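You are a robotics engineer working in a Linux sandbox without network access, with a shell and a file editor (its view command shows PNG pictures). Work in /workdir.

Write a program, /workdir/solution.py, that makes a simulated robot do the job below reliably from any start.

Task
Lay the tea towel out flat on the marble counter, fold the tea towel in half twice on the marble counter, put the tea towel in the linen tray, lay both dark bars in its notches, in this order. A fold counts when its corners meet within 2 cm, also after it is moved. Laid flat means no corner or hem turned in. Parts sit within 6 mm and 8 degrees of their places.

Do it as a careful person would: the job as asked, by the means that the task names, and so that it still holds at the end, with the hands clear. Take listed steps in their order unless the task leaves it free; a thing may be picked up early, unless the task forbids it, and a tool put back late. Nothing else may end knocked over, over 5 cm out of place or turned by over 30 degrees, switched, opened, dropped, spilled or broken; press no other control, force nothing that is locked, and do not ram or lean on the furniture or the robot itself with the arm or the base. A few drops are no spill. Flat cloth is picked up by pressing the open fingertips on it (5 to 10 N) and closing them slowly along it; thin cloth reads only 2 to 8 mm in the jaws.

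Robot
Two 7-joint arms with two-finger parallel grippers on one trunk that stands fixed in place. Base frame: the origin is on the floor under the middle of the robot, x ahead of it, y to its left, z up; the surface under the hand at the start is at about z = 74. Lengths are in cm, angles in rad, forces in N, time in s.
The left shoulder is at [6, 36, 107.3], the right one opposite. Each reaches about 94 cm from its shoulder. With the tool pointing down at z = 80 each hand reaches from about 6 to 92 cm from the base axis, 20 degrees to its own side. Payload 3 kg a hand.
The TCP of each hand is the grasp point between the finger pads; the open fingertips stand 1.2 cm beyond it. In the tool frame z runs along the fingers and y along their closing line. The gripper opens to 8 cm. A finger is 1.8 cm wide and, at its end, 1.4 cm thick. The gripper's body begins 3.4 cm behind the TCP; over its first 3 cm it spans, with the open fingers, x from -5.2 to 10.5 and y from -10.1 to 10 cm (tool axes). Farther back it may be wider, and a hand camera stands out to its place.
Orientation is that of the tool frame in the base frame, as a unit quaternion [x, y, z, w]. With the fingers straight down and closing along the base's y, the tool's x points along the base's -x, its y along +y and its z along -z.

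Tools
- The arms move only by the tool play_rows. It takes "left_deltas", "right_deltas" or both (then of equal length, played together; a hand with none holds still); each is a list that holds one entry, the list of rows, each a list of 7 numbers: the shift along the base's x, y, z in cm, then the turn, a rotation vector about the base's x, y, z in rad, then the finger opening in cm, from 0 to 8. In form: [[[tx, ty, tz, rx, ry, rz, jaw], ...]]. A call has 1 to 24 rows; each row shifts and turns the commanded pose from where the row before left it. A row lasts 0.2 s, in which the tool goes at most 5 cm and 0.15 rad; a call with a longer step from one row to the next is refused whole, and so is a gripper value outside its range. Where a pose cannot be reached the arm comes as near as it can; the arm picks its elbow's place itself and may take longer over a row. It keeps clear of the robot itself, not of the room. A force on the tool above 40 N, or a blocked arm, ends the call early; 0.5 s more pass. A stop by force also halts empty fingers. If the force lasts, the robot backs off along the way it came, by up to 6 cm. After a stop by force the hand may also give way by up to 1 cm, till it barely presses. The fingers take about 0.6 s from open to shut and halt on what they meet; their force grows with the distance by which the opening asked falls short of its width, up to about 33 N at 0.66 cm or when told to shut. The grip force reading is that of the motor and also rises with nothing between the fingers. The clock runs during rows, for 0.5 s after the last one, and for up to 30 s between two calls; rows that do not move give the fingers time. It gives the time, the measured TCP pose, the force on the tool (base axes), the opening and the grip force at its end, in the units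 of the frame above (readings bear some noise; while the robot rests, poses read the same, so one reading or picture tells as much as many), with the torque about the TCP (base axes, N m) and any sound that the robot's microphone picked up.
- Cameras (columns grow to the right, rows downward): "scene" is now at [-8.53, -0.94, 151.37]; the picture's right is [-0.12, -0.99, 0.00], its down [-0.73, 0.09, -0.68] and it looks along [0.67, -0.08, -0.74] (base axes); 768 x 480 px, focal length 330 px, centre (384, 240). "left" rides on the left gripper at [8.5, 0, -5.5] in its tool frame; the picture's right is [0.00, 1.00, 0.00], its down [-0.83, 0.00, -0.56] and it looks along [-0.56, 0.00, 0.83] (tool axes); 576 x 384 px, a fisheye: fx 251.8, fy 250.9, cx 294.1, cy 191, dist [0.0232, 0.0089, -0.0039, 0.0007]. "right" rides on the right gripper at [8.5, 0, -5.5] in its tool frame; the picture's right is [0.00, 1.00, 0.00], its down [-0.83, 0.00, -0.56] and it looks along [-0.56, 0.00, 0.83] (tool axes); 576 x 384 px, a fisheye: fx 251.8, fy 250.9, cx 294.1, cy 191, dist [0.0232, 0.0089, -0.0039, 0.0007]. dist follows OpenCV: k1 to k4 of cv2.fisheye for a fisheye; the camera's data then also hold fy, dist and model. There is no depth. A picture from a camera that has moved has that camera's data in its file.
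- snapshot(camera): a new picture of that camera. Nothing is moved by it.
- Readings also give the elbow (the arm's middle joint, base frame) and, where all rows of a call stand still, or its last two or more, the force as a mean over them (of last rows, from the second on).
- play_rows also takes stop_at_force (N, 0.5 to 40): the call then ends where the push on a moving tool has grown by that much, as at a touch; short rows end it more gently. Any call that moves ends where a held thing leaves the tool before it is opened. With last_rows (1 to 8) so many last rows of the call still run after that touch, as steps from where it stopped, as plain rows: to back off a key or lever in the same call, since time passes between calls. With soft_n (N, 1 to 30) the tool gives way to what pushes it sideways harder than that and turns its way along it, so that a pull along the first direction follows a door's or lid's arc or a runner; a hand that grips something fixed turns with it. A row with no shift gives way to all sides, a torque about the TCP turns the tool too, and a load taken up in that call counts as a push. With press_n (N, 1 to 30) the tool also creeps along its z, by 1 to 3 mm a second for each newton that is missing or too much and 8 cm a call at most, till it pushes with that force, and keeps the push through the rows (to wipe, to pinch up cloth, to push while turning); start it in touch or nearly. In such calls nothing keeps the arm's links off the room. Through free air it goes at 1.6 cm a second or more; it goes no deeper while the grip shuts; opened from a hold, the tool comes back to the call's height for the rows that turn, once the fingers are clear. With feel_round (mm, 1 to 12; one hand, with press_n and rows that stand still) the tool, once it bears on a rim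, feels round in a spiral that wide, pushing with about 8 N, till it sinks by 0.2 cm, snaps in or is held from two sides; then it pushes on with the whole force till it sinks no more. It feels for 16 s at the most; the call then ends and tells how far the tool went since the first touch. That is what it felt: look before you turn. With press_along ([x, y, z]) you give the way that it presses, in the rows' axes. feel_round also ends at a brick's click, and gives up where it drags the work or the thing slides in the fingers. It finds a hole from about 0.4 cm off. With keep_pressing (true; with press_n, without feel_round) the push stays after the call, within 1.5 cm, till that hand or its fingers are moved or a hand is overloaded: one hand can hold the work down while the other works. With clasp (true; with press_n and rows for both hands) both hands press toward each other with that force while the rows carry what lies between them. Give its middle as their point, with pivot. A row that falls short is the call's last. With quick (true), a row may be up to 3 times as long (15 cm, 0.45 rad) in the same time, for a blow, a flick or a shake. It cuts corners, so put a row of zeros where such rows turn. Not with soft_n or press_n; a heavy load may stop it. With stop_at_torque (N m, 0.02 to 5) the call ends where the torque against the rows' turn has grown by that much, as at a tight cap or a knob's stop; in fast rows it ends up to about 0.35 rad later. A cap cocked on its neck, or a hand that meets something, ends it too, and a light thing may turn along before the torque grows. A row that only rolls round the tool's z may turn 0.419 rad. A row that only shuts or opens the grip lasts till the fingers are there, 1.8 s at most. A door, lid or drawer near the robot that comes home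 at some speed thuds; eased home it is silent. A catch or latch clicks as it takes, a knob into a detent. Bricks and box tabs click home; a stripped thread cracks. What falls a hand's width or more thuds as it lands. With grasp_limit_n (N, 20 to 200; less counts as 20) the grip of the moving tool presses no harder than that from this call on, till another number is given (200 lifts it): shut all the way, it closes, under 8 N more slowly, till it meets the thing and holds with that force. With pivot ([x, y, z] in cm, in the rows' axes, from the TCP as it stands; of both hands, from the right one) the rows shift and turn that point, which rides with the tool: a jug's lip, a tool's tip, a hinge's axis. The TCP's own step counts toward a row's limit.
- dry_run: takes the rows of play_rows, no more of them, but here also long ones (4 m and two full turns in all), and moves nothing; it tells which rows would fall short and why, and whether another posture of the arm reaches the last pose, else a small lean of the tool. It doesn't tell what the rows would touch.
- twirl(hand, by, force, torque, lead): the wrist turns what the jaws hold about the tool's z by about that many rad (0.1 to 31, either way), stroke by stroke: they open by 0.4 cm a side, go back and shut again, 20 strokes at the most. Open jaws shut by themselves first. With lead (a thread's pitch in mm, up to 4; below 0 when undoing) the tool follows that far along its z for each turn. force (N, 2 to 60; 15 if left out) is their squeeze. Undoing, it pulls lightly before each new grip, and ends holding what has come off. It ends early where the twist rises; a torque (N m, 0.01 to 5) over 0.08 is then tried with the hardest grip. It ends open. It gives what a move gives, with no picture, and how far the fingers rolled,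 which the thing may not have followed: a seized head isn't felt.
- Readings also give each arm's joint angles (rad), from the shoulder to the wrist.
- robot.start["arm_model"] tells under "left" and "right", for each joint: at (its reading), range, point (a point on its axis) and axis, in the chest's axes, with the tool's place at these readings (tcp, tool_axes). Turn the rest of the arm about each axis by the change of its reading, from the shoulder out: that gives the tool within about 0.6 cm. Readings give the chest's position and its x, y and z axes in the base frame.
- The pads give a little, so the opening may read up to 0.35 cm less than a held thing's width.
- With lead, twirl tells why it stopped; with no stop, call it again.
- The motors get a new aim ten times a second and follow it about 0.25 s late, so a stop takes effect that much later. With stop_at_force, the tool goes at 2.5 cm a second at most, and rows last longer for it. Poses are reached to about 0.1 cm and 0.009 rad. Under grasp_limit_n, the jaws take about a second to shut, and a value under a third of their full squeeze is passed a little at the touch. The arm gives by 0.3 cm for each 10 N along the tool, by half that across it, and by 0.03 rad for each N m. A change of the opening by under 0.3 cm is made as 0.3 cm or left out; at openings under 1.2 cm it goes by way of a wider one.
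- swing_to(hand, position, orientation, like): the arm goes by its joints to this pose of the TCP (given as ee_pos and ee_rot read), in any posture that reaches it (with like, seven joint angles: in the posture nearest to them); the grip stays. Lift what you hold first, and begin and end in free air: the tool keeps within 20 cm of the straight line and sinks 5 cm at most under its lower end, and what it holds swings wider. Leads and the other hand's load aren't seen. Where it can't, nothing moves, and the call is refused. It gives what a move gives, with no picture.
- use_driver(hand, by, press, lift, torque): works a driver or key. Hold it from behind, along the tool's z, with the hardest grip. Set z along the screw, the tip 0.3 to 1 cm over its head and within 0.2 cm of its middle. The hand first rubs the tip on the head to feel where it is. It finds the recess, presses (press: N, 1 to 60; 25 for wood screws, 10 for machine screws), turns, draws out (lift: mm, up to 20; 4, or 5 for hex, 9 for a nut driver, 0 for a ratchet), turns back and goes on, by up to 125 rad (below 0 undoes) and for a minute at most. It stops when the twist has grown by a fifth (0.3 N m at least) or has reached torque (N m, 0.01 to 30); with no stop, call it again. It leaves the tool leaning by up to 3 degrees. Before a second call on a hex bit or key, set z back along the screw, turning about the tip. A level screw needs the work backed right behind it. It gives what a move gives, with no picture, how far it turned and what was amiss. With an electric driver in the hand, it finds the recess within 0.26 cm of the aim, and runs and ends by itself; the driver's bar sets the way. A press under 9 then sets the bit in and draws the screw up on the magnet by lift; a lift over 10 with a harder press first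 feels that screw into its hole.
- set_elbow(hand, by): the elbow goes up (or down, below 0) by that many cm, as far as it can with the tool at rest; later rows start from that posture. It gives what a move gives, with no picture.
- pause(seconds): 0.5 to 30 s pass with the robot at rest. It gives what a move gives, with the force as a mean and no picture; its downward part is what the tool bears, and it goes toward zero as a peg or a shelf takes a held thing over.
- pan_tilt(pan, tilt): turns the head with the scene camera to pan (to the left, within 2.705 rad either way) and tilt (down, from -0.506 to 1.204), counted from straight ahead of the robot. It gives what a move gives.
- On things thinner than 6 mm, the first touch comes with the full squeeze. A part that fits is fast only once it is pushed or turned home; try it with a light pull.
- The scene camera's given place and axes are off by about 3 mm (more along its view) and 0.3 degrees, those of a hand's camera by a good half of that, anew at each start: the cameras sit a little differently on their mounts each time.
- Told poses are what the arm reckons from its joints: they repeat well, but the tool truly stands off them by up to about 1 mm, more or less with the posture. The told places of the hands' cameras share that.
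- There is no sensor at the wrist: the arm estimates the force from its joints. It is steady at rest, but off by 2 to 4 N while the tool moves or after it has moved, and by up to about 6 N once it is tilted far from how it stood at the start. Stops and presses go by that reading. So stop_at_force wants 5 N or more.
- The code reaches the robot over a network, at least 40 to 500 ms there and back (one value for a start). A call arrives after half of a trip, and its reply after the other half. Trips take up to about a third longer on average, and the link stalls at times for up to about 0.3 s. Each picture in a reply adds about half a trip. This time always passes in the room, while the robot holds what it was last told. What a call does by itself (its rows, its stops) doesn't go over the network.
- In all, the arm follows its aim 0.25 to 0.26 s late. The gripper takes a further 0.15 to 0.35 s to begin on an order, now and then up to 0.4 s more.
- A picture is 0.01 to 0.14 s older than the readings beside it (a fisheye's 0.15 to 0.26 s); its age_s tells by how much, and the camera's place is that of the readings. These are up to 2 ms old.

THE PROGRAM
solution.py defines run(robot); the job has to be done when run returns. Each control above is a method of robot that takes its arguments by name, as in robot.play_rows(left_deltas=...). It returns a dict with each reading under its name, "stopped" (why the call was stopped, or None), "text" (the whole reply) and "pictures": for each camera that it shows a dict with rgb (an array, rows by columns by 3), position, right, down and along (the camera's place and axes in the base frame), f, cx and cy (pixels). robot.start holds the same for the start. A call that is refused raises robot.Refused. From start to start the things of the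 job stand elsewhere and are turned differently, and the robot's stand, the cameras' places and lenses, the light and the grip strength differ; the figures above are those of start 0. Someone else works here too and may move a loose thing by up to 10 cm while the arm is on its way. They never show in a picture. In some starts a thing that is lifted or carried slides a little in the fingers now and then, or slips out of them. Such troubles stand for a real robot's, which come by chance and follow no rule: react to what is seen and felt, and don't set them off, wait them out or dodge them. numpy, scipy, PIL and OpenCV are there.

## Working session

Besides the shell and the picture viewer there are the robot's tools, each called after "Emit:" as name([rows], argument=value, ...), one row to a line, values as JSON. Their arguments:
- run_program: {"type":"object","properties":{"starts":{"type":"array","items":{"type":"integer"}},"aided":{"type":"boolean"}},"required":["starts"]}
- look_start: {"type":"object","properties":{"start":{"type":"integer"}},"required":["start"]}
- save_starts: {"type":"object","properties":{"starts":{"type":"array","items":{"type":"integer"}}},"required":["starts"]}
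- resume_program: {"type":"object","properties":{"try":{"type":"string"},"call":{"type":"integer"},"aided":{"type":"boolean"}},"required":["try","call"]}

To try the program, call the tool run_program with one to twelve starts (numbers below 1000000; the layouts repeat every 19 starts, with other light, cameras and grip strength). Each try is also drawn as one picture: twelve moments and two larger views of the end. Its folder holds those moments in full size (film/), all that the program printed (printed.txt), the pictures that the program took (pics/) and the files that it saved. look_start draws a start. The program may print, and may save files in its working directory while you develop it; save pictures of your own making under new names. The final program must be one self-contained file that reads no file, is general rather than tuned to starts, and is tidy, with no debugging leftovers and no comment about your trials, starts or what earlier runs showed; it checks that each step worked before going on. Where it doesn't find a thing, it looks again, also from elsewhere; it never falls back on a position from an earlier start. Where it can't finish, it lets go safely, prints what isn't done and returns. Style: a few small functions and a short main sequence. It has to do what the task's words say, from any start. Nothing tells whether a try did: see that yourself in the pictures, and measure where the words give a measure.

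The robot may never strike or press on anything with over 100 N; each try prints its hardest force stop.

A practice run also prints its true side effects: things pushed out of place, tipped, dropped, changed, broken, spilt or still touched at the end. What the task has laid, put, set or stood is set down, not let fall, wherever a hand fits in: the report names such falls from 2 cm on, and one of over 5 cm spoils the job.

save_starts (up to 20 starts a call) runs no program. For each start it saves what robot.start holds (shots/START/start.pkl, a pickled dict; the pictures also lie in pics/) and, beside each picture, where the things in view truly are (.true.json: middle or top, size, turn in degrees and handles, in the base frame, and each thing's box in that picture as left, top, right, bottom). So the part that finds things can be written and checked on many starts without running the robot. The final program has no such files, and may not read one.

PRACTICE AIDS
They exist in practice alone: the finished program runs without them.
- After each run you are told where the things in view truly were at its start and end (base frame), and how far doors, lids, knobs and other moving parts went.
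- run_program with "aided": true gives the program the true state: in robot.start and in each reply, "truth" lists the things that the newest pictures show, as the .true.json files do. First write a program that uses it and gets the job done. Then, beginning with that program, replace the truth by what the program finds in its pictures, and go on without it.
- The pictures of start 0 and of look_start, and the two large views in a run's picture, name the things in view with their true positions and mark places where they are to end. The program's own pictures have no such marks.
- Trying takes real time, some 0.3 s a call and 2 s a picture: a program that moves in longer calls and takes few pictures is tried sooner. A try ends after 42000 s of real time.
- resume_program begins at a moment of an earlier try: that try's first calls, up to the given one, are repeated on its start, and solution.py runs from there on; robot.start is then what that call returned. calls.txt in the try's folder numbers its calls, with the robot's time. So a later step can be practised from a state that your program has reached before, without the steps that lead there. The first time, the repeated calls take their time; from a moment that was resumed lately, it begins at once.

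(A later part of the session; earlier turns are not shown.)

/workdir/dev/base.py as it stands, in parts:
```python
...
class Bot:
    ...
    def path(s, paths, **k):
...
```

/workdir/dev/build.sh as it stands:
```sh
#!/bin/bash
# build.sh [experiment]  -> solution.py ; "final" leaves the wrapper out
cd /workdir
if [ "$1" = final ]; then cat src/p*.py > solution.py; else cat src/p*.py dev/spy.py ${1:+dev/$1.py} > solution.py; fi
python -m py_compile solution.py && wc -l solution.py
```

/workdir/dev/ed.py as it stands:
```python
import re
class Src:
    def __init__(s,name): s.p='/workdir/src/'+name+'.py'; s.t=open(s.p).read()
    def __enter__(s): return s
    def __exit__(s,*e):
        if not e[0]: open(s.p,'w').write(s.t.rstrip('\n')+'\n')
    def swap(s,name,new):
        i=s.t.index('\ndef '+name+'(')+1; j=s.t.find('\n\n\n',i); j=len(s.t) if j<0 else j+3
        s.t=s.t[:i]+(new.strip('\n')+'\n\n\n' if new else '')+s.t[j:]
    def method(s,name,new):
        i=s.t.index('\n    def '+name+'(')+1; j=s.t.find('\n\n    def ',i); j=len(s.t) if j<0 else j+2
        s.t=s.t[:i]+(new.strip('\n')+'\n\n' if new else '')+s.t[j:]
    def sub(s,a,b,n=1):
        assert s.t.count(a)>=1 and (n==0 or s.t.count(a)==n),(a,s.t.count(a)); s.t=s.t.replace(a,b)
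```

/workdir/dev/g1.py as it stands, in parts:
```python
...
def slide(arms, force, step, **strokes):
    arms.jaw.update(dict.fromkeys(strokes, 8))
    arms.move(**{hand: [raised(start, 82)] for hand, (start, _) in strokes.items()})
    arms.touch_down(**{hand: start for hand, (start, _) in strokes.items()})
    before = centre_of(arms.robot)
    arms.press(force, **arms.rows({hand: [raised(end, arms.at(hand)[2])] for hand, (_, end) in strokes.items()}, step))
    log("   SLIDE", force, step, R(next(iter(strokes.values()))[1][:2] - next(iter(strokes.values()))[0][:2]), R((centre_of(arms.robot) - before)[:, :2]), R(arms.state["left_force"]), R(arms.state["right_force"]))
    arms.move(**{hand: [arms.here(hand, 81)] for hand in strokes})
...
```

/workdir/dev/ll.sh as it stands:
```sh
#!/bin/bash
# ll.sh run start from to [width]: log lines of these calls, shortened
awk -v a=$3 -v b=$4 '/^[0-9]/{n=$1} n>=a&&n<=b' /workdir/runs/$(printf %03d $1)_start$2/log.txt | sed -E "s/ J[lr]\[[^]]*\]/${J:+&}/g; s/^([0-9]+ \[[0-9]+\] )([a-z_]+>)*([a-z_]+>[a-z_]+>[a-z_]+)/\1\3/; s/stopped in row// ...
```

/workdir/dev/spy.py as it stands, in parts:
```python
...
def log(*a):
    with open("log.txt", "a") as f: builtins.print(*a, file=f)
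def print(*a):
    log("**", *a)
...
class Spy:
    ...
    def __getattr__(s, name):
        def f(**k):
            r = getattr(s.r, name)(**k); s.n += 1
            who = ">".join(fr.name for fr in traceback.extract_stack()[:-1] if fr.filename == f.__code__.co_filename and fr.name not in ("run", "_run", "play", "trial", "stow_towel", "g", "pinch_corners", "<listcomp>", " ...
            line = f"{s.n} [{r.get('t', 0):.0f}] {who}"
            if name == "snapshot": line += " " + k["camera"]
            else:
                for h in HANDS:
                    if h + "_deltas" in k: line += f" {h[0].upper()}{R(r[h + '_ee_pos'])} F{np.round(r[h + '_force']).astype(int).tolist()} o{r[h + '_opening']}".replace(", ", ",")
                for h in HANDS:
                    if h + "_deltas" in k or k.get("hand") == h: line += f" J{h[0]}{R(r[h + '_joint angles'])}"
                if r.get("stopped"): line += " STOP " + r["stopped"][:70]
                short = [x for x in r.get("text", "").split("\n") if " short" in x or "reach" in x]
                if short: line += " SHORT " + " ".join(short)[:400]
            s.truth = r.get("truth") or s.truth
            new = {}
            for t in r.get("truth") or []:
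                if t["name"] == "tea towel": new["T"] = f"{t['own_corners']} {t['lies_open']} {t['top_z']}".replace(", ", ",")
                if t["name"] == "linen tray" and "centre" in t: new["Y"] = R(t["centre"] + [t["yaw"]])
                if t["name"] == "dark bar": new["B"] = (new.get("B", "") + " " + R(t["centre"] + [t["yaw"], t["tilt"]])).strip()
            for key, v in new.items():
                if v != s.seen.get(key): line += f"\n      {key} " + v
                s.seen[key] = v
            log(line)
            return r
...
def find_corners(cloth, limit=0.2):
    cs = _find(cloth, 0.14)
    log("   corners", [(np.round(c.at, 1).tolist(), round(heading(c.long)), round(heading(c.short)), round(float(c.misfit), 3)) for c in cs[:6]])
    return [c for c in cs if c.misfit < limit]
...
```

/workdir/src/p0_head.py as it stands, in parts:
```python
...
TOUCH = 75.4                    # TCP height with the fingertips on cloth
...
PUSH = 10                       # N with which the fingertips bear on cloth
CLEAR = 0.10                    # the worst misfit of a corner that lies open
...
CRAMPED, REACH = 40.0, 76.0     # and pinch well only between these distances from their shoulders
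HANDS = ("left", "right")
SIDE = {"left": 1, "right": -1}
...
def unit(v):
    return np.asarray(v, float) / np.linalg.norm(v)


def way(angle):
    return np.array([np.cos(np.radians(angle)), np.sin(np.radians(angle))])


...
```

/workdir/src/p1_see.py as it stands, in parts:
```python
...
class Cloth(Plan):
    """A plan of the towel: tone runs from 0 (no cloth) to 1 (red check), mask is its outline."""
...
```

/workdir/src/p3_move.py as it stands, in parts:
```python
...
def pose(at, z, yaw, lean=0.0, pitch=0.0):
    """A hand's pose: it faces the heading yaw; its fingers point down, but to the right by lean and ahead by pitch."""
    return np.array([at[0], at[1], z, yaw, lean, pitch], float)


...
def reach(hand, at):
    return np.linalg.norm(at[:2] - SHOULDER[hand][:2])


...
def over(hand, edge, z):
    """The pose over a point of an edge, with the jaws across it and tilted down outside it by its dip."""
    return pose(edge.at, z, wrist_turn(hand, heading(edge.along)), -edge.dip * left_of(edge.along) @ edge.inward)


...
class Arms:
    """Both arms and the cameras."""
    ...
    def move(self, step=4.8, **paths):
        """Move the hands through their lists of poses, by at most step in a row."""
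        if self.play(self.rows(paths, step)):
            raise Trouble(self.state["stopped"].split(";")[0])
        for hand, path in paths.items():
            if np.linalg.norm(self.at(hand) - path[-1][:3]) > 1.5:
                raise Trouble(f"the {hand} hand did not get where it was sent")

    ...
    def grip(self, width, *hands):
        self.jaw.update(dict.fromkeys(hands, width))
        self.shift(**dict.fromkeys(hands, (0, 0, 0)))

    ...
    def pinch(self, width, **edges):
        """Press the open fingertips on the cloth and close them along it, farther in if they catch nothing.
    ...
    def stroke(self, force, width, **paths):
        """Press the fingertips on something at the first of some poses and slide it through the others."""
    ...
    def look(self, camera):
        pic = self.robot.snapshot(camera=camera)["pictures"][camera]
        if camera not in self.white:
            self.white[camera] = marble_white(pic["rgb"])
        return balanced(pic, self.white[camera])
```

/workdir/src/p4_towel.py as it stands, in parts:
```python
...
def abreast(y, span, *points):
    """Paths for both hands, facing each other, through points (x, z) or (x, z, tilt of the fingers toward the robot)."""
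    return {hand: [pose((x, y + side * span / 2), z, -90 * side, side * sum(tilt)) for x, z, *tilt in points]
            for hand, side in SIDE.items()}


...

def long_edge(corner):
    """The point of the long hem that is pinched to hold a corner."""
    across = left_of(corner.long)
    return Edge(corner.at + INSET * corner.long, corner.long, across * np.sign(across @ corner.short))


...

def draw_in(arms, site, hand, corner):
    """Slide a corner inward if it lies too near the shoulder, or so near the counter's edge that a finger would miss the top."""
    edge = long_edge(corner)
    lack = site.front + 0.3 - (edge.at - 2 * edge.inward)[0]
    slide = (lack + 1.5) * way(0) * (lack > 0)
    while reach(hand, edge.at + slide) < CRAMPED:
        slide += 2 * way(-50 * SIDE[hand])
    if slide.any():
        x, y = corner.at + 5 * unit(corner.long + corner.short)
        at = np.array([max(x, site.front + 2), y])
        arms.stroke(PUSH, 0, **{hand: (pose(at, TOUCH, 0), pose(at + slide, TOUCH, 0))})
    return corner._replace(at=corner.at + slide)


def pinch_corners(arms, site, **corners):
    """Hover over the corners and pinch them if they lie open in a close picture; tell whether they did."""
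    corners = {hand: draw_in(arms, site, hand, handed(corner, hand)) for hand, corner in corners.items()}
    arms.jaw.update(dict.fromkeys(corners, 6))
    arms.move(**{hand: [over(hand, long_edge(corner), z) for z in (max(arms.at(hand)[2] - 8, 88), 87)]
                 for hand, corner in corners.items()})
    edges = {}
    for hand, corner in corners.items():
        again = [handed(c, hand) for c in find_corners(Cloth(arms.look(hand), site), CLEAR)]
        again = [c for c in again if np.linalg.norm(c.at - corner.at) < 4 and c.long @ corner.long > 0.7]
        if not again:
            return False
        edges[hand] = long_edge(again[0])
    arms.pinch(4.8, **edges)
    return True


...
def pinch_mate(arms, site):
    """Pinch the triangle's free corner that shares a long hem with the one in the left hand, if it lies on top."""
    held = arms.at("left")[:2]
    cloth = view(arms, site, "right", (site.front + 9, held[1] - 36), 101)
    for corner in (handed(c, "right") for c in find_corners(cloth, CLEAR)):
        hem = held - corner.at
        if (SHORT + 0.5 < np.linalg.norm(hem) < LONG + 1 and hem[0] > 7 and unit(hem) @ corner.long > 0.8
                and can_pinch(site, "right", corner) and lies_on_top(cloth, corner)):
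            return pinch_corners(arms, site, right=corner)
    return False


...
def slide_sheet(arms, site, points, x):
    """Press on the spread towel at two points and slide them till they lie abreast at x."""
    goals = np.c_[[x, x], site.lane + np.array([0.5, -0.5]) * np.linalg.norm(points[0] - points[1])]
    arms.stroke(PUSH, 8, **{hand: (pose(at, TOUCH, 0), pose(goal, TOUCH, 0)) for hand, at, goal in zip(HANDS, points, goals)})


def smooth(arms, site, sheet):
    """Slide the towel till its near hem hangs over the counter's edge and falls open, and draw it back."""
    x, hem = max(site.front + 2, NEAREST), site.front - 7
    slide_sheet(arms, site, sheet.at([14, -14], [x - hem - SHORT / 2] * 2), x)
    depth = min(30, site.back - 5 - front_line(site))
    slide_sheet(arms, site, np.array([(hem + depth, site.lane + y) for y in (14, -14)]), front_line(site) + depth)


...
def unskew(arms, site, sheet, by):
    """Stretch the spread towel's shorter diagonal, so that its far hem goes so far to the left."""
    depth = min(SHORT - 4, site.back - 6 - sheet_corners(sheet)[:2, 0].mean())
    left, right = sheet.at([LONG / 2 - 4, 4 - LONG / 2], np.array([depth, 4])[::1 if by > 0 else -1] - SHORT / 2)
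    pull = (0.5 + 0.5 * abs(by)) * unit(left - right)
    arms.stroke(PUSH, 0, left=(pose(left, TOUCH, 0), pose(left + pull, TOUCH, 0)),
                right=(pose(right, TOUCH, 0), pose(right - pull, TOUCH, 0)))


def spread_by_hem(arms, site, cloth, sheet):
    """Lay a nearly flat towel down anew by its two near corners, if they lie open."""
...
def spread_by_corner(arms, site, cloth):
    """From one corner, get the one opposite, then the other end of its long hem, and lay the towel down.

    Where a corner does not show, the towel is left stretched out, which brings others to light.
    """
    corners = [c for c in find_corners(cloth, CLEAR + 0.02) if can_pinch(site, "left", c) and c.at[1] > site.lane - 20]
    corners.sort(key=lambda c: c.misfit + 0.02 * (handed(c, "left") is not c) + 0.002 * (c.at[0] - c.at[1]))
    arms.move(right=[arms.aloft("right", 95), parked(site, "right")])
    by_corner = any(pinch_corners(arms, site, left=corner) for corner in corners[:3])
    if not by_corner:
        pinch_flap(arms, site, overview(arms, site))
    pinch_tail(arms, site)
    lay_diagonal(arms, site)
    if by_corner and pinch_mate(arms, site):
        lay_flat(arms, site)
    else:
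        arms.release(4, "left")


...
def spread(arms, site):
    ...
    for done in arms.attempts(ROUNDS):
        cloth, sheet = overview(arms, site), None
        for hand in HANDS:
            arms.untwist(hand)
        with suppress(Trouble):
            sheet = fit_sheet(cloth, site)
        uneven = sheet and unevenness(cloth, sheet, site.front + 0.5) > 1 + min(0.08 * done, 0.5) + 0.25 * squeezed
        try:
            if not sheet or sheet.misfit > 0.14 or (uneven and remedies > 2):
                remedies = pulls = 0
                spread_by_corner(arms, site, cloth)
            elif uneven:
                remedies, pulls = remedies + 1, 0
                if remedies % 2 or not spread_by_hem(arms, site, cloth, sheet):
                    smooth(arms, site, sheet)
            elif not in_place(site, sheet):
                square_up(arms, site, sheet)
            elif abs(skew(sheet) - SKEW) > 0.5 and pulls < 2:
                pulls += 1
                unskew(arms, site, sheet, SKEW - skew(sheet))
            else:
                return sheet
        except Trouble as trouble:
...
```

```bash
cd /workdir; grep "^\*\*.*75 N" runs/084_start368/log.txt; J=1 dev/ll.sh 84 368 616 634 260 | grep -v "^      [YBT]"; echo; grep -h "STOP" runs/0{6,7,8}*/log.txt | grep -v "feel" | grep "force" | sed -E 's/^[0-9]+ \[[0-9]+\] //; s/spread>//; s/spread_by_corner>//; s/ STOP.*\((left|right) hand\).*/ \1/; s/ STOP.*//' | cut -c1-230 | tail -50
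```

```text
** Spreading the towel again: stopped in row 1 (left hand): the force on the tool passed its limit at 75 N (the readings are from after the stop)
616 [1566] slide_sheet>stroke>move L[50.8,21.0,88.0] F[0,-1,1] o8.01 R[51.2,-6.5,88.0] F[0,0,0] o7.98 Jl[0.3,0.1,0.0,2.5,-0.0,0.5,0.3] Jr[0.3,0.3,0.3,2.3,-0.1,0.6,0.7]
617 [1568] stroke>touch_down>move L[50.7,21.0,80.4] F[1,-1,1] o8.01 R[51.3,-6.6,80.5] F[1,-1,-1] o7.98 Jl[0.3,0.3,0.0,2.5,-0.0,0.3,0.3] Jr[0.3,0.5,0.2,2.2,-0.2,0.5,0.7]
618 [1571] stroke>touch_down>feel L[50.8,21.0,76.2] F[0,0,2] o8.01 R[51.1,-6.7,76.2] F[1,0,0] o7.98 Jl[0.3,0.4,0.0,2.4,-0.0,0.2,0.3] Jr[0.4,0.6,0.2,2.2,-0.3,0.4,0.8]
619 [1576] slide_sheet>stroke>press L[39.5,21.7,75.4] F[5,-2,8] o8.01 R[39.4,-5.7,75.4] F[3,-1,10] o7.98 Jl[0.4,0.3,-0.0,2.8,-0.0,0.0,0.4] Jr[0.6,0.5,0.1,2.5,-0.3,0.2,1.0]
620 [1578] slide_sheet>stroke>press L[38.3,21.8,75.4] F[2,-1,15] o8.01 R[38.1,-5.7,75.4] F[3,0,9] o7.98 Jl[0.4,0.3,-0.0,2.8,-0.0,-0.0,0.4] Jr[0.6,0.4,0.1,2.5,-0.3,0.2,1.0]
621 [1578] stroke>rise>move L[38.2,21.8,75.4] F[1,-3,2] o7.98 R[38.0,-5.7,75.4] F[0,0,1] o7.98 Jl[0.4,0.3,-0.0,2.8,-0.0,-0.0,0.4] Jr[0.6,0.4,0.1,2.5,-0.3,0.2,1.0] STOP  1 (left hand): the force on the tool passed its limit a
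** Spreading the towel again:  1 (left hand): the force on the tool passed its limit at 75 N (the readings are from after the stop)
622 [1585] release>grip>shift L[38.2,21.8,75.4] F[1,-1,0] o4.03 R[38.0,-5.7,75.4] F[0,1,0] o3.99 Jl[0.4,0.3,-0.0,2.8,-0.0,-0.0,0.4] Jr[0.6,0.4,0.1,2.5,-0.3,0.2,1.0]
623 [1586] release>rise>move L[38.2,21.8,88.0] F[2,0,-1] o4.03 R[38.0,-5.8,88.0] F[1,1,0] o3.99 Jl[0.4,-0.2,0.0,2.9,0.0,0.5,0.4] Jr[0.4,0.0,0.3,2.6,-0.0,0.5,0.8]
624 [1589] spread>put_down>move L[40.2,34.0,104.0] F[0,-1,-1] o4.03 R[40.3,-35.9,104.0] F[0,1,0] o3.99 Jl[0.2,-0.6,-0.1,2.7,-0.1,1.0,0.1] Jr[0.1,-0.6,-0.1,2.7,-0.1,1.0,0.1]
625 [1590] spread>overview>move R[40.2,-36.0,104.0] F[1,1,0] o3.99 Jr[0.1,-0.6,-0.1,2.7,-0.1,1.0,0.1]
626 [1592] overview>view>move L[42.3,10.1,107.0] F[0,-1,-1] o1.5 Jl[0.4,-0.3,0.2,2.4,0.1,1.0,0.6]
627 [0] view>see_cloth>look left
   in_order [[30.7,30.5],[30.6,-13.2],[57.2,-14.2],[57.8,30.0]] sides [43.6,26.6,44.2,27.2]
   corners [([29.6, 30.7], -89, -1, 0.031), ([58.0, -14.8], 96, 174, 0.072), ([57.8, 28.3], -89, 168, 0.099)]
628 [1596] spread>spread_by_corner>move R[40.3,-36.0,104.0] F[0,0,0] o3.99 Jr[0.1,-0.6,-0.1,2.7,-0.1,1.0,0.1]
629 [1599] spread>spread_by_corner><genexpr>>draw_in>stroke>move L[33.2,27.0,88.0] F[1,0,1] o0.0 Jl[0.3,-0.2,0.0,2.9,0.0,0.8,0.3]
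630 [1600] spread>spread_by_corner><genexpr>>draw_in>stroke>touch_down>move L[33.2,27.2,80.5] F[2,0,2] o0.0 Jl[0.3,0.1,0.0,2.8,-0.0,0.6,0.3]
631 [1603] spread>spread_by_corner><genexpr>>draw_in>stroke>touch_down>feel L[33.2,27.2,76.3] F[-1,-1,2] o0.0 Jl[0.3,0.2,0.0,2.9,0.0,0.3,0.3]
632 [1606] spread>spread_by_corner><genexpr>>draw_in>stroke>press L[36.0,24.8,75.5] F[0,-1,5] o0.0 Jl[0.3,0.3,0.0,2.9,0.0,0.1,0.4] STOP  12 (left hand): the force on the tool passed its limit 
633 [1608] spread>spread_by_corner><genexpr>>draw_in>stroke>press L[37.8,23.3,75.5] F[2,0,0] o0.0 Jl[0.4,0.3,0.0,2.8,0.0,0.1,0.4] STOP  6 (left hand): the force on the tool passed its limit a
634 [1610] spread>spread_by_corner><genexpr>>draw_in>stroke>rise>move L[38.0,23.4,87.9] F[0,-2,-2] o0.0 Jl[0.4,-0.2,0.0,2.9,0.0,0.5,0.4]

<genexpr>>draw_in>stroke>press L[41.3,31.6,75.2] F[1,-1,2] o0.99 left
lay_bars>fetch_bar>stroke>press R[45.8,-26.7,75.2] F[1,1,0] o8.0 Jr[0.0,0.4,0.1,2.6,-0.4,0.1,0.5] right
lay_bars>fetch_bar>stroke>press R[45.8,-23.6,75.2] F[-1,1,0] o8.0 Jr[0.1,0.4,0.1,2.6,-0.4,0.1,0.6] right
smooth>slide_sheet>stroke>rise>move L[32.2,22.1,75.4] F[-1,0,2] o8.0 R[32.1,-6.1,75.4] F[2,0,-1] o8.0 Jl[0.5,0.3,-0.1,3.0,-0.2,-0.1,0.6] Jr[0.4,0.4,0.3,2.6,-0.8,0.2,1.4] left
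<genexpr>>draw_in>stroke>press L[33.9,26.1,75.4] F[0,0,1] o0.0 Jl[0.4,0.3,-0.2,2.9,-0.7,-0.1,0.9] left
<genexpr>>draw_in>stroke>press L[35.0,25.3,75.4] F[-1,0,2] o0.0 Jl[0.3,0.3,-0.1,2.9,-0.7,-0.1,0.9] left
spread_by_hem>draw_in>stroke>press L[36.6,26.7,75.4] F[-2,1,2] o0.0 Jl[0.3,0.3,-0.0,2.9,-0.1,-0.1,0.4] left
spread_by_hem>draw_in>stroke>press L[37.2,26.0,75.4] F[-1,0,3] o0.0 Jl[0.3,0.3,-0.0,2.9,-0.1,-0.1,0.4] left
lay_bars>fetch_bar>stroke>press R[45.9,-33.2,76.8] F[-2,0,1] o7.96 Jr[-0.0,0.3,0.1,2.7,-0.2,0.1,0.2] right
lay_bars>fetch_bar>move_bar>release>grip>shift R[66.8,-51.4,79.8] F[0,0,1] o3.13 Jr[0.0,0.7,-0.3,1.9,0.3,0.6,-0.4] right
unskew>stroke>press L[37.2,36.2,75.5] F[1,-1,-2] o0.0 R[59.2,-1.5,75.6] F[0,-2,1] o0.0 Jl[0.2,0.3,-0.1,2.8,0.2,0.1,-0.2] Jr[0.1,0.8,0.5,1.8,-0.6,0.6,0.9] left
pinch_tail>pinch_tip>pinch>press R[72.2,22.0,77.1] F[-1,-1,3] o3.7 Jr[0.6,1.4,0.1,0.8,-0.5,0.1,-0.6] right
spread_by_hem>pinch>press L[48.4,39.0,75.3] F[-1,0,1] o3.07 Jl[-0.0,0.4,-0.0,2.6,0.1,0.1,-1.7] left
pinch_tail>pinch_tip>pinch>press R[70.6,19.7,76.4] F[1,0,2] o4.0 Jr[0.7,1.3,0.0,0.9,-0.0,0.5,0.7] right
pinch_tail>pinch_tip>pinch>press R[70.8,21.4,76.6] F[2,0,1] o3.71 Jr[0.7,1.3,-0.0,0.9,-0.0,0.4,0.7] right
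pinch_tail>pinch_tip>pinch>press R[70.6,18.9,76.2] F[0,-2,1] o3.71 Jr[0.7,1.3,0.0,0.9,-0.0,0.5,0.7] right
pinch_tail>pinch_tip>pinch>press R[70.8,19.8,76.4] F[1,2,1] o4.06 Jr[0.7,1.3,0.0,0.9,0.0,0.5,0.7] right
pinch_tail>pinch_tip>pinch>press R[70.8,21.3,76.5] F[1,-1,2] o3.65 Jr[0.7,1.4,-0.0,0.9,-0.0,0.4,0.7] right
pinch_tail>pinch_tip>pinch>grip>shift R[61.4,0.0,75.2] F[2,1,0] o0.29 Jr[0.2,0.9,0.4,1.7,-0.5,0.7,-0.7] right
pinch_flap>pinch_tip>pinch>grip>shift L[62.3,29.0,75.3] F[0,-2,2] o0.35 Jl[0.2,0.6,-0.1,2.1,0.1,0.4,-2.0] left
spread_by_hem>draw_in>stroke>press L[40.3,25.8,75.4] F[0,-1,0] o0.0 Jl[0.2,0.3,0.0,2.8,-0.3,0.0,0.6] left
smooth>slide_sheet>stroke>rise>move L[38.2,21.8,75.4] F[1,-3,2] o7.98 R[38.0,-5.7,75.4] F[0,0,1] o7.98 Jl[0.4,0.3,-0.0,2.8,-0.0,-0.0,0.4] Jr[0.6,0.4,0.1,2.5,-0.3,0.2,1.0] left
<genexpr>>draw_in>stroke>press L[36.0,24.8,75.5] F[0,-1,5] o0.0 Jl[0.3,0.3,0.0,2.9,0.0,0.1,0.4] left
<genexpr>>draw_in>stroke>press L[37.8,23.3,75.5] F[2,0,0] o0.0 Jl[0.4,0.3,0.0,2.8,0.0,0.1,0.4] left
```

```bash
cd /workdir; python - <<'E'
import glob,re,numpy as np
rows=[]
for f in sorted(glob.glob('runs/0[4-8]*/log.txt')):
    L=open(f).read().split('\n')
    for i,l in enumerate(L):
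        if re.search(r'pinch>grip(>shift)? ',l):
            prev=[x for x in L[max(i-3,0):i] if x[:1].isdigit()]
            for h,p,o in re.findall(r' ([LR])(\[[^]]*\]) F\S+ o([\d.]+)',l):
                p=np.array(eval(p)); r=np.linalg.norm(p[:2]-(6,36 if h=='L' else -36))
                rows.append((r,float(o)>0.1,any('STOP' in x and 'limit' in x and {'L':'left','R':'right'}[h] in x for x in prev[-1:]+[l]),f[5:-8],l.split()[0],l.split()[2][-50:],o))
R=np.array([r[:3] for r in rows],float)
for a,b in ((0,30),(30,33),(33,36),(36,38),(38,40),(40,44),(44,50),(50,70),(70,76),(76,80),(80,99)):
    m=(R[:,0]>=a)&(R[:,0]<b); print(a,b,m.sum(),'caught %.2f stops %d'%(R[m,1].mean(),R[m,2].sum()) if m.any() else '')
for r in rows:
    if r[0]<38 and (not r[1] or r[2] or r[0]<33): print('%.0f'%r[0],*r[1:])
E
```

```text
0 30 2 caught 0.50 stops 1
30 33 5 caught 0.60 stops 3
33 36 25 caught 0.40 stops 4
36 38 3 caught 0.67 stops 0
38 40 26 caught 0.88 stops 0
40 44 185 caught 0.83 stops 3
44 50 397 caught 0.95 stops 0
50 70 1421 caught 0.98 stops 3
70 76 277 caught 0.97 stops 0
76 80 87 caught 1.00 stops 0
80 99 94 caught 0.57 stops 9
32 True True 042_start9 14 spread>spread_by_corner>pinch>grip 0.66
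30 False False 042_start9 74 spread>spread_by_corner>pinch>grip 0.0
30 False False 042_start9 78 spread>spread_by_corner>pinch>grip 0.0
30 True True 042_start9 82 spread>spread_by_corner>pinch>grip 0.99
34 True True 044_start104 20 spread>spread_by_corner><genexpr>>pinch>grip 0.24
33 True True 046_start28 24 spread>spread_by_corner><genexpr>>pinch>grip 0.27
33 True True 046_start28 127 d>spread_by_corner>pinch_flap>pinch_tip>pinch>grip 0.24
32 False False 047_start47 105 spread>spread_by_corner><genexpr>>pinch>grip 0.0
32 True True 047_start47 109 spread>spread_by_corner><genexpr>>pinch>grip 0.25
34 False False 050_start58 84 spread>spread_by_hem>pinch>grip 0.0
35 False False 050_start58 88 spread>spread_by_hem>pinch>grip 0.0
36 False False 050_start58 92 spread>spread_by_hem>pinch>grip 0.0
34 True True 056_start123 24 spread>spread_by_corner><genexpr>>pinch>grip 0.29
34 False False 057_start142 24 spread>spread_by_corner><genexpr>>pinch>grip>shift 0.0
34 False False 057_start142 28 spread>spread_by_corner><genexpr>>pinch>grip>shift 0.0
35 False False 057_start142 32 spread>spread_by_corner><genexpr>>pinch>grip>shift 0.0
34 False False 057_start142 45 spread>spread_by_corner><genexpr>>pinch>grip>shift 0.0
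34 False False 057_start142 49 spread>spread_by_corner><genexpr>>pinch>grip>shift 0.0
35 False False 057_start142 53 spread>spread_by_corner><genexpr>>pinch>grip>shift 0.0
33 False False 057_start142 66 spread>spread_by_corner><genexpr>>pinch>grip>shift 0.0
34 False False 057_start142 70 spread>spread_by_corner><genexpr>>pinch>grip>shift 0.0
35 True True 057_start142 74 spread>spread_by_corner><genexpr>>pinch>grip>shift 0.44
33 False False 057_start142 97 spread>spread_by_corner><genexpr>>pinch>grip>shift 0.0
34 False False 057_start142 101 spread>spread_by_corner><genexpr>>pinch>grip>shift 0.0
35 False False 057_start142 105 spread>spread_by_corner><genexpr>>pinch>grip>shift 0.0
34 False False 057_start142 118 spread>spread_by_corner><genexpr>>pinch>grip>shift 0.0
36 False False 082_start332 200 unfold>pinch>grip>shift 0.0
```

```bash
cd /workdir; for r in 64 65 66 67 68 75 76 81 82 83 84; do python dev/story.py $r 12 | python -c "
import sys,re
for l in sys.stdin:
    s=int(l.split()[0][1:])
    for m in re.finditer(r'(U\S+) (DRAW )?((?:!\d+: the force on the tool )*)(\d+:Lc\S+Rc\S+ (?:\d+:\S+ )*LAY U\S+|SMOOTH U\S+)',l):
        if m[2] or 'LAY' in m[4]: print($r,s,'L%d'%(s%19),m[1],m[2] or '',m[3][:5],re.sub(r'\d+:\S+ ','',m[4]))
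"; done
```

```text
84 368 L7 U1.61@527(0.98) DRAW  !531: SMOOTH U1.72@555(0.97)
```

```bash
cd /workdir; for r in 64 65 66 67 68 75 76 81 82 83 84; do python dev/story.py $r 12 | python -c "
import sys,re
for l in sys.stdin:
    s=int(l.split()[0][1:])
    for m in re.finditer(r'(U\S+) (?=(DRAW )?((?:!\d+: the force on the tool )*)(\d+:Lc\S+Rc\S+ (?:\d+:\S+ )*LAY U\S+|SMOOTH U\S+))',l):
        if m[2] or 'LAY' in m[4]: print($r,s,'L%d'%(s%19),m[1],m[2] or '',m[3][:5],re.sub(r'\d+:\S+ ','',m[4]))
"; done
```

```text
65 222 L13 U1.23@69(0.99) DRAW   LAY U7.64@100(0.96)
65 222 L13 U1.48@113(1.0) DRAW   LAY U0.53@143(0.99)
67 242 L14 U5.73@98(0.99) DRAW   LAY U1.11@126(0.99)
67 249 L2 U2.05@136(0.98) DRAW   LAY U2.40@164(0.97)
67 249 L2 U2.04@177(0.98) DRAW   LAY U2.54@205(0.97)
75 270 L4 U1.96@97(0.99) DRAW   LAY U2.65@125(0.98)
75 274 L8 U1.53@157(0.98) DRAW   LAY U1.46@185(0.98)
75 276 L10 U1.38@67(0.99) DRAW   LAY U1.25@95(0.98)
81 309 L5 U1.27@105(0.99) DRAW   LAY U1.23@133(0.99)
82 325 L2 U1.80@97(1.0) DRAW   LAY U1.57@125(1.0)
82 325 L2 U1.36@202(0.98) DRAW   LAY U1.16@230(0.98)
82 338 L15 U1.31@153(0.99) DRAW   LAY U1.25@178(0.98)
82 341 L18 U1.32@200(0.99) DRAW   LAY U1.04@228(1.0)
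83 355 L13 U3.67@68(0.91)   LAY U2.15@87(0.94)
83 355 L13 U2.15@156(0.91)   LAY U2.21@176(0.95)
84 368 L7 U1.61@527(0.98) DRAW  !531: SMOOTH U1.72@555(0.97)
84 368 L7 U2.72@588(0.97) DRAW   SMOOTH U2.42@615(0.96)
```

```bash
cd /workdir; cp -r src old/src_084; python - <<'E'
import sys; sys.path.insert(0,'dev')
from ed import Src
with Src('p4_towel') as s:
    s.swap('spread_by_hem','')
    s.sub('''def long_edge(corner):''','''def slide(arms, width, **ways):
    """Press on the cloth at one point and slide it to another; near the shoulder, bend the wrist so that it does not judder."""
    pitch = {hand: np.clip(2.5 * (min(reach(hand, at) for at in points) - 48), -20, 0) for hand, points in ways.items()}
    arms.stroke(PUSH, width, **{hand: [pose(at, TOUCH, 0, 0, pitch[hand]) for at in points] for hand, points in ways.items()})


def long_edge(corner):''')
    s.swap('draw_in','''def draw_in(arms, site, hand, corner):
    """Slide a corner inward if it lies too near the shoulder, or so near the counter's edge that a finger would miss the top."""
    edge = long_edge(corner)
    lack = site.front + 0.3 - (edge.at - 2 * edge.inward)[0]
    shift = (lack + 1.5) * way(0) * (lack > 0)
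    while reach(hand, edge.at + shift) < CRAMPED:
        shift += 2 * way(-50 * SIDE[hand])
    if shift.any():
        x, y = corner.at + 5 * unit(corner.long + corner.short)
        at = np.array([max(x, site.front + 2), y])
        slide(arms, 0, **{hand: (at, at + shift)})
    return corner._replace(at=corner.at + shift)
''')
    s.swap('pinch_corners','''def pinch_corner(arms, site, hand, corner):
    """Hover over a corner and pinch it if it lies open in a close picture; tell whether it did."""
    corner = draw_in(arms, site, hand, handed(corner, hand))
    arms.jaw[hand] = 6
    arms.move(**{hand: [over(hand, long_edge(corner), z) for z in (max(arms.at(hand)[2] - 8, 88), 87)]})
    for again in (handed(c, hand) for c in find_corners(Cloth(arms.look(hand), site), CLEAR)):
        if np.linalg.norm(again.at - corner.at) < 4 and again.long @ corner.long > 0.7:
            arms.pinch(4.8, **{hand: long_edge(again)})
            return True
    return False
''')
    s.sub('pinch_corners(arms, site, right=corner)','pinch_corner(arms, site, "right", corner)')
    s.sub('pinch_corners(arms, site, left=corner)','pinch_corner(arms, site, "left", corner)')
    s.sub('''    arms.stroke(PUSH, 8, **{hand: (pose(at, TOUCH, 0), pose(goal, TOUCH, 0)) for hand, at, goal in zip(HANDS, points, goals)})''','''    slide(arms, 8, **dict(zip(HANDS, zip(points, goals))))''')
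    s.sub('''    arms.stroke(PUSH, 0, left=(pose(left, TOUCH, 0), pose(left + pull, TOUCH, 0)),
                right=(pose(right, TOUCH, 0), pose(right - pull, TOUCH, 0)))''','''    slide(arms, 0, left=(left, left + pull), right=(right, right - pull))''')
    s.sub('''(uneven and remedies > 2)''','''(uneven and remedies > 1)''')
    s.sub('''                if remedies % 2 or not spread_by_hem(arms, site, cloth, sheet):
                    smooth(arms, site, sheet)''','''                smooth(arms, site, sheet)''')
E
sed -i 's/"pinch_corners"/"pinch_corner"/' dev/spy.py
sed -n '/^def slide_sheet/,$p' src/p4_towel.py | head -80 | tail -55
cat > dev/r1.py <<'E'
def trial(robot):
    arms = Arms(robot)
    arms.jaw.update(left=0, right=0)
    for y in (6.5, 21):
      for near, tilt in ((32.4, 11), (27.5, 25), (27.5, 35), (27.5, 10)):
        log("** test", y, near, tilt)
        try:
            arms.move(**abreast(y, 38, (45, 108)))
            arms.move(**abreast(y, 38, (near, 106, tilt)))
            arms.move(**abreast(y, 50, (near, 106, tilt)))
            arms.move(step=2.5, **abreast(y, 48, (near, 100, tilt), (near + 7, 96, tilt / 2), (45, 92)))
        except Trouble as t: log("**", t)
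E
dev/build.sh r1
```

```text
    slide(arms, 0, left=(left, left + pull), right=(right, right - pull))


def spread_by_corner(arms, site, cloth):
    """From one corner, get the one opposite, then the other end of its long hem, and lay the towel down.

    Where a corner does not show, the towel is left stretched out, which brings others to light.
    """
    corners = [c for c in find_corners(cloth, CLEAR + 0.02) if can_pinch(site, "left", c) and c.at[1] > site.lane - 20]
    corners.sort(key=lambda c: c.misfit + 0.02 * (handed(c, "left") is not c) + 0.002 * (c.at[0] - c.at[1]))
    arms.move(right=[arms.aloft("right", 95), parked(site, "right")])
    by_corner = any(pinch_corner(arms, site, "left", corner) for corner in corners[:3])
    if not by_corner:
        pinch_flap(arms, site, overview(arms, site))
    pinch_tail(arms, site)
    lay_diagonal(arms, site)
    if by_corner and pinch_mate(arms, site):
        lay_flat(arms, site)
    else:
        arms.release(4, "left")


def in_place(site, sheet):
    near = sheet_corners(sheet)[:2]
    behind = near[:, 0] - front_line(site)
    return -1.8 < behind.min() and behind.max() < 7 and np.ptp(behind) < 5 and abs(near[:, 1].mean() - site.lane) < 6


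def spread(arms, site):
    """Lay the towel out flat, and give how it lies."""
    remedies = pulls = 0
    squeezed = max(front_line(site) + SHORT - site.back, 0)
    for done in arms.attempts(ROUNDS):
        cloth, sheet = overview(arms, site), None
        for hand in HANDS:
            arms.untwist(hand)
        with suppress(Trouble):
            sheet = fit_sheet(cloth, site)
        uneven = sheet and unevenness(cloth, sheet, site.front + 0.5) > 1 + min(0.08 * done, 0.5) + 0.25 * squeezed
        try:
            if not sheet or sheet.misfit > 0.14 or (uneven and remedies > 1):
                remedies = pulls = 0
                spread_by_corner(arms, site, cloth)
            elif uneven:
                remedies, pulls = remedies + 1, 0
                smooth(arms, site, sheet)
            elif not in_place(site, sheet):
                square_up(arms, site, sheet)
            elif abs(skew(sheet) - SKEW) > 0.5 and pulls < 2:
                pulls += 1
                unskew(arms, site, sheet, SKEW - skew(sheet))
            else:
                return sheet
        except Trouble as trouble:
            print("Spreading the towel again:", trouble)
1467 solution.py
```

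Emit:
run_program(starts=[387])

```text
start 387: the program ran to its end; ended at 59 s after 32 calls; force stops 0; side effects: none; picture: runs/085_start387/film.png
truly, at the start (base frame, cm): tea towel middle [57.1, 19.9, 76.0], its own corners [[41.4, 24.2, 74.1], [53.5, 14.0, 74.1], [69.8, 21.6, 74.1], [62.9, 31.0, 74.1]], 24% lying open; marble counter top [60.0, -14.0, 74.0], turned 90.0 degrees; linen tray top [58.5, -52.0, 74.8], turned -90.0 degrees; dark bar middle [34.4, -50.7, 74.8], turned -100.0 degrees; dark bar middle [40.2, -51.5, 74.8], turned -90.0 degrees; linen tray middle [58.5, -52.0, 76.3], turned -90.0 degrees; mailer leaflet middle [78.5, -10.1, 88.7], turned -98.0 degrees
truly, at the end (base frame, cm): tea towel middle [57.1, 19.9, 76.0], its own corners [[41.4, 24.2, 74.1], [53.5, 14.0, 74.1], [69.8, 21.6, 74.1], [62.9, 31.0, 74.1]], 24% lying open; marble counter top [60.0, -14.0, 74.0], turned 90.0 degrees; linen tray top [58.5, -52.0, 74.8], turned -90.0 degrees; dark bar middle [34.4, -50.7, 74.8], turned -100.0 degrees; dark bar middle [40.2, -51.5, 74.8], turned -90.0 degrees; wing nut middle [44.5, 49.5, 75.2], turned -70.0 degrees; wing nut middle [40.0, 42.5, 75.2], turned -120.0 degrees; thick washer middle [51.5, 43.5, 74.4], turned -90.0 degrees; thick washer middle [52.5, 50.0, 74.4], turned -90.0 degrees; pusher block middle [59.0, 42.5, 75.8], turned -90.0 degrees; follower disc middle [63.0, 50.0, 75.8], turned -90.0 degrees; press bar middle [38.5, 65.0, 74.9], turned -88.0 degrees; press base middle [55.0, 66.0, 81.6], turned -90.0 degrees; mailer leaflet middle [78.5, -10.1, 88.7], turned -98.0 degrees; cheese press leaflet middle [79.6, 68.0, 87.3], turned -90.0 degrees
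```

```bash
cd /workdir; cut -c1-260 runs/085_start387/log.txt | sed 's/ F\[[^]]*\] o[0-9.]*//g'
```

```text
** test 6.5 32.4 11
1 [3] move L[45.0,25.6,108.0] R[45.0,-12.5,108.0] Jl[0.5,-0.5,-0.2,2.5,-0.1,1.1,-1.2] Jr[0.4,-0.3,0.2,2.4,0.1,1.1,-1.1]
2 [4] move L[32.4,25.5,105.9] R[32.4,-12.6,106.0] Jl[0.5,-0.7,-0.2,2.7,-0.1,1.3,-1.1] Jr[0.5,-0.5,0.2,2.6,0.2,1.2,-1.0]
3 [5] move L[32.4,31.5,106.0] R[32.4,-18.5,106.0] Jl[0.5,-0.8,-0.3,2.8,-0.1,1.4,-1.2] Jr[0.4,-0.6,0.1,2.7,0.2,1.3,-1.1]
4 [8] move L[45.1,30.5,92.0] R[45.0,-17.4,92.1] Jl[0.5,-0.2,-0.4,2.7,-0.1,0.6,-1.3] Jr[0.3,-0.1,0.1,2.6,0.0,0.6,-1.1]
** test 6.5 27.5 25
5 [9] move L[45.0,25.5,108.1] R[45.0,-12.5,108.0] Jl[0.5,-0.5,-0.2,2.5,-0.1,1.1,-1.2] Jr[0.4,-0.3,0.2,2.4,0.0,1.1,-1.1]
6 [10] move L[27.5,25.6,105.9] R[27.4,-12.6,106.0] Jl[0.6,-0.7,-0.2,2.7,0.0,1.5,-1.1] Jr[0.5,-0.5,0.2,2.6,0.3,1.4,-1.1]
7 [11] move L[27.5,31.5,106.0] R[27.5,-18.5,106.0] Jl[0.5,-0.8,-0.3,2.7,-0.1,1.6,-1.2] Jr[0.4,-0.6,0.1,2.6,0.3,1.5,-1.1]
8 [14] move L[45.0,30.5,92.0] R[45.0,-17.5,92.0] Jl[0.5,-0.2,-0.4,2.7,-0.2,0.6,-1.3] Jr[0.3,-0.1,0.1,2.6,0.0,0.6,-1.1]
** test 6.5 27.5 35
9 [16] move L[45.0,25.4,108.1] R[45.0,-12.5,108.0] Jl[0.6,-0.5,-0.3,2.5,-0.1,1.1,-1.2] Jr[0.4,-0.3,0.2,2.4,0.1,1.1,-1.1]
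10 [17] move L[27.5,25.6,105.9] R[27.5,-12.5,106.1] Jl[0.6,-0.6,-0.3,2.6,0.1,1.7,-1.2] Jr[0.5,-0.4,0.1,2.5,0.4,1.6,-1.1]
11 [18] move L[27.5,31.4,105.9] R[27.5,-18.6,105.9] Jl[0.5,-0.7,-0.4,2.7,-0.0,1.7,-1.3] Jr[0.4,-0.5,0.1,2.6,0.3,1.6,-1.2]
12 [21] move L[45.1,30.4,92.1] R[45.1,-17.4,92.1] Jl[0.6,-0.2,-0.4,2.7,-0.2,0.6,-1.3] Jr[0.3,-0.1,0.1,2.6,0.0,0.6,-1.2]
** test 6.5 27.5 10
13 [23] move L[44.9,25.5,108.0] R[45.0,-12.5,108.0] Jl[0.6,-0.5,-0.3,2.5,-0.2,1.1,-1.2] Jr[0.4,-0.3,0.2,2.4,0.1,1.1,-1.1]
14 [24] move L[27.6,25.5,106.0] R[27.5,-12.5,106.0] Jl[0.6,-0.9,-0.2,2.8,-0.1,1.4,-1.1] Jr[0.5,-0.7,0.2,2.7,0.3,1.3,-1.0]
15 [25] move L[27.5,31.5,106.0] R[27.6,-18.5,105.9] Jl[0.5,-1.0,-0.3,2.9,-0.2,1.5,-1.2] Jr[0.5,-0.8,0.1,2.8,0.2,1.3,-1.1]
16 [28] move L[45.0,30.5,92.1] R[45.0,-17.5,92.1] Jl[0.6,-0.2,-0.5,2.7,-0.2,0.6,-1.3] Jr[0.3,-0.1,0.2,2.6,0.0,0.6,-1.1]
** test 21 32.4 11
17 [30] move L[45.0,40.0,108.0] R[44.9,2.0,108.0] Jl[0.5,-0.6,-0.5,2.5,-0.3,1.1,-1.4] Jr[0.4,-0.0,0.3,2.1,0.0,1.1,-0.8]
18 [32] move L[32.4,40.0,106.0] R[32.4,2.0,106.0] Jl[0.4,-0.9,-0.4,2.8,-0.3,1.4,-1.4] Jr[0.5,-0.2,0.4,2.3,0.2,1.2,-0.8]
19 [33] move L[32.3,46.0,106.0] R[32.4,-4.0,106.0] Jl[0.3,-0.9,-0.5,2.7,-0.4,1.4,-1.5] Jr[0.5,-0.3,0.3,2.4,0.3,1.2,-0.9]
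20 [35] move L[45.0,45.0,92.1] R[45.0,-2.9,92.1] Jl[0.6,-0.2,-0.8,2.7,-0.3,0.6,-1.6] Jr[0.4,0.1,0.3,2.3,-0.1,0.7,-0.8]
** test 21 27.5 25
21 [37] move L[45.0,40.0,108.0] R[45.0,1.9,108.0] Jl[0.5,-0.6,-0.6,2.5,-0.3,1.1,-1.4] Jr[0.4,-0.0,0.3,2.1,0.0,1.1,-0.8]
22 [38] move L[27.5,40.0,106.0] R[27.6,2.0,105.9] Jl[0.4,-0.9,-0.5,2.7,-0.3,1.7,-1.4] Jr[0.5,-0.2,0.4,2.3,0.4,1.4,-0.8]
23 [39] move L[27.5,46.0,106.0] R[27.4,-4.0,106.0] Jl[0.3,-0.8,-0.6,2.7,-0.4,1.7,-1.5] Jr[0.5,-0.3,0.3,2.4,0.4,1.4,-0.9]
24 [42] move L[45.0,45.0,92.0] R[45.0,-3.0,92.0] Jl[0.7,-0.3,-0.9,2.7,-0.4,0.6,-1.5] Jr[0.4,0.1,0.3,2.3,-0.1,0.7,-0.8]
** test 21 27.5 35
25 [43] move L[45.0,40.0,108.0] R[45.0,2.0,108.0] Jl[0.6,-0.6,-0.6,2.5,-0.4,1.2,-1.4] Jr[0.4,-0.0,0.3,2.1,0.0,1.1,-0.8]
26 [45] move L[27.5,40.0,106.0] R[27.5,2.0,106.0] Jl[0.5,-0.7,-0.6,2.6,-0.3,1.8,-1.3] Jr[0.5,-0.1,0.4,2.2,0.5,1.5,-0.9]
27 [46] move L[27.6,46.0,106.0] R[27.5,-4.0,106.0] Jl[0.5,-0.7,-0.7,2.6,-0.4,1.8,-1.5] Jr[0.5,-0.2,0.3,2.3,0.5,1.5,-1.0]
28 [49] move L[45.0,45.0,92.0] R[45.0,-3.0,91.9] Jl[0.7,-0.3,-1.0,2.7,-0.4,0.7,-1.5] Jr[0.4,0.1,0.3,2.3,-0.1,0.7,-0.8]
** test 21 27.5 10
29 [51] move L[45.0,40.0,108.0] R[45.0,2.0,108.0] Jl[0.7,-0.6,-0.7,2.5,-0.4,1.2,-1.3] Jr[0.4,-0.0,0.3,2.1,0.0,1.1,-0.8]
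30 [53] move L[27.5,39.9,106.0] R[27.5,2.0,105.9] Jl[0.4,-1.1,-0.5,2.8,-0.4,1.6,-1.3] Jr[0.6,-0.3,0.4,2.4,0.3,1.2,-0.7]
31 [55] move L[27.5,46.0,106.0] R[27.5,-4.0,106.0] Jl[0.3,-1.1,-0.6,2.8,-0.5,1.6,-1.4] Jr[0.6,-0.4,0.3,2.5,0.3,1.2,-0.8]
32 [59] move L[44.8,45.0,92.0] R[44.9,-3.0,92.0] Jl[0.9,-0.4,-1.2,2.7,-0.6,0.7,-1.4] Jr[0.4,0.1,0.3,2.4,-0.1,0.7,-0.8]
```

```bash
cd /workdir; cat > dev/triq.py <<'E'
import sys,glob,re,numpy as np
# the triangle: free corners against the counter's edge, and their true distances from the held corners
for run in sys.argv[1:]:
  for d in sorted(glob.glob(f'runs/{int(run):03d}_start*')):
    L=open(d+'/log.txt').read().split('\n'); T=None; out=[]
    S=eval([l for l in L if l.startswith('   survey')][0].split()[1]); n=0
    for i,l in enumerate(L):
        if l.startswith('      T'): T=np.array(eval(l.split()[1]))
        if 'lay_diagonal>move L' in l: H=np.array(eval(re.search(r' L(\[[^]]*\])',l)[1]))
        if 'lay_diagonal>release>grip' in l:
            if L[i+1].startswith('      T'): T=np.array(eval(L[i+1].split()[1]))
            k=np.linalg.norm(T-H,axis=1).argmin(); mate=k^1; other=3-k
            n+=1
            if n<5: out.append('far%+.0f mate%+.0f(%.0f) other%+.0f(%.0f)'%(H[0]-S[0],T[mate,0]-S[0],np.linalg.norm(T[mate]-T[k]),T[other,0]-S[0],np.linalg.norm(T[other]-T[k^2])))
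    print(d[5:8],d[-3:],'L%-2d'%(int(d[-3:])%19),' | '.join(out))
E
python dev/triq.py 83 84; python dev/triq.py 75 81 82 | grep -E "L(7|9|1) "
```

```text
083 342 L0  far+30 mate+13(42) other+8(37)
083 343 L1  far+29 mate+14(42) other+6(43)
083 344 L2  far+30 mate+25(37) other+6(43) | far+30 mate+16(41) other+9(38)
083 345 L3  far+30 mate+26(39) other+12(34) | far+30 mate+16(41) other+8(43)
083 346 L4  far+30 mate+13(42) other+8(44)
083 347 L5  far+30 mate+13(42) other+8(44)
083 348 L6  far+30 mate+12(42) other+7(40)
083 351 L9  far+23 mate+13(40) other+0(40) | far+23 mate+6(42) other+2(44)
083 354 L12 far+30 mate+12(42) other+6(44)
083 355 L13 far+30 mate+15(41) other+8(44) | far+30 mate+11(40) other+7(45) | far+30 mate+10(41) other+7(45)
083 357 L15 far+30 mate+9(40) other+18(27)
083 359 L17 far+28 mate+10(42) other+7(37)
084 361 L0  far+30 mate+15(43) other+6(44)
084 362 L1  far+28 mate+22(39) other+20(25) | far+28 mate+14(42) other+7(41)
084 364 L3  far+30 mate+18(40) other+8(40)
084 366 L5  far+30 mate+14(41) other+9(38)
084 367 L6  far+30 mate+31(29) other+27(30) | far+30 mate+10(39) other+8(39) | far+30 mate+10(41) other+8(44)
084 368 L7  far+30 mate+16(38) other+7(44) | far+30 mate+31(43) other+8(41) | far+30 mate+9(39) other+15(32) | far+30 mate+23(38) other+24(34)
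084 370 L9  far+24 mate+6(42) other+2(38)
084 371 L10 far+30 mate+19(41) other+7(45) | far+30 mate+8(40) other+7(41)
084 374 L13 far+30 mate+25(38) other+6(45) | far+30 mate+8(40) other+8(39)
084 375 L14 far+29 mate+5(42) other+4(45)
084 376 L15 far+30 mate+14(42) other+8(44)
084 393 L13 far+30 mate+14(41) other+8(44)
075 267 L1  far+30 mate+16(41) other+6(45)
075 273 L7  far+30 mate+14(41) other+7(41)
075 275 L9  far+23 mate+3(41) other+2(40)
082 324 L1  far+29 mate+8(43) other+4(44)
082 330 L7  far+30 mate+20(39) other+5(45) | far+30 mate+13(38) other+7(37)
082 332 L9  far+23 mate+7(42) other-0(45)
```

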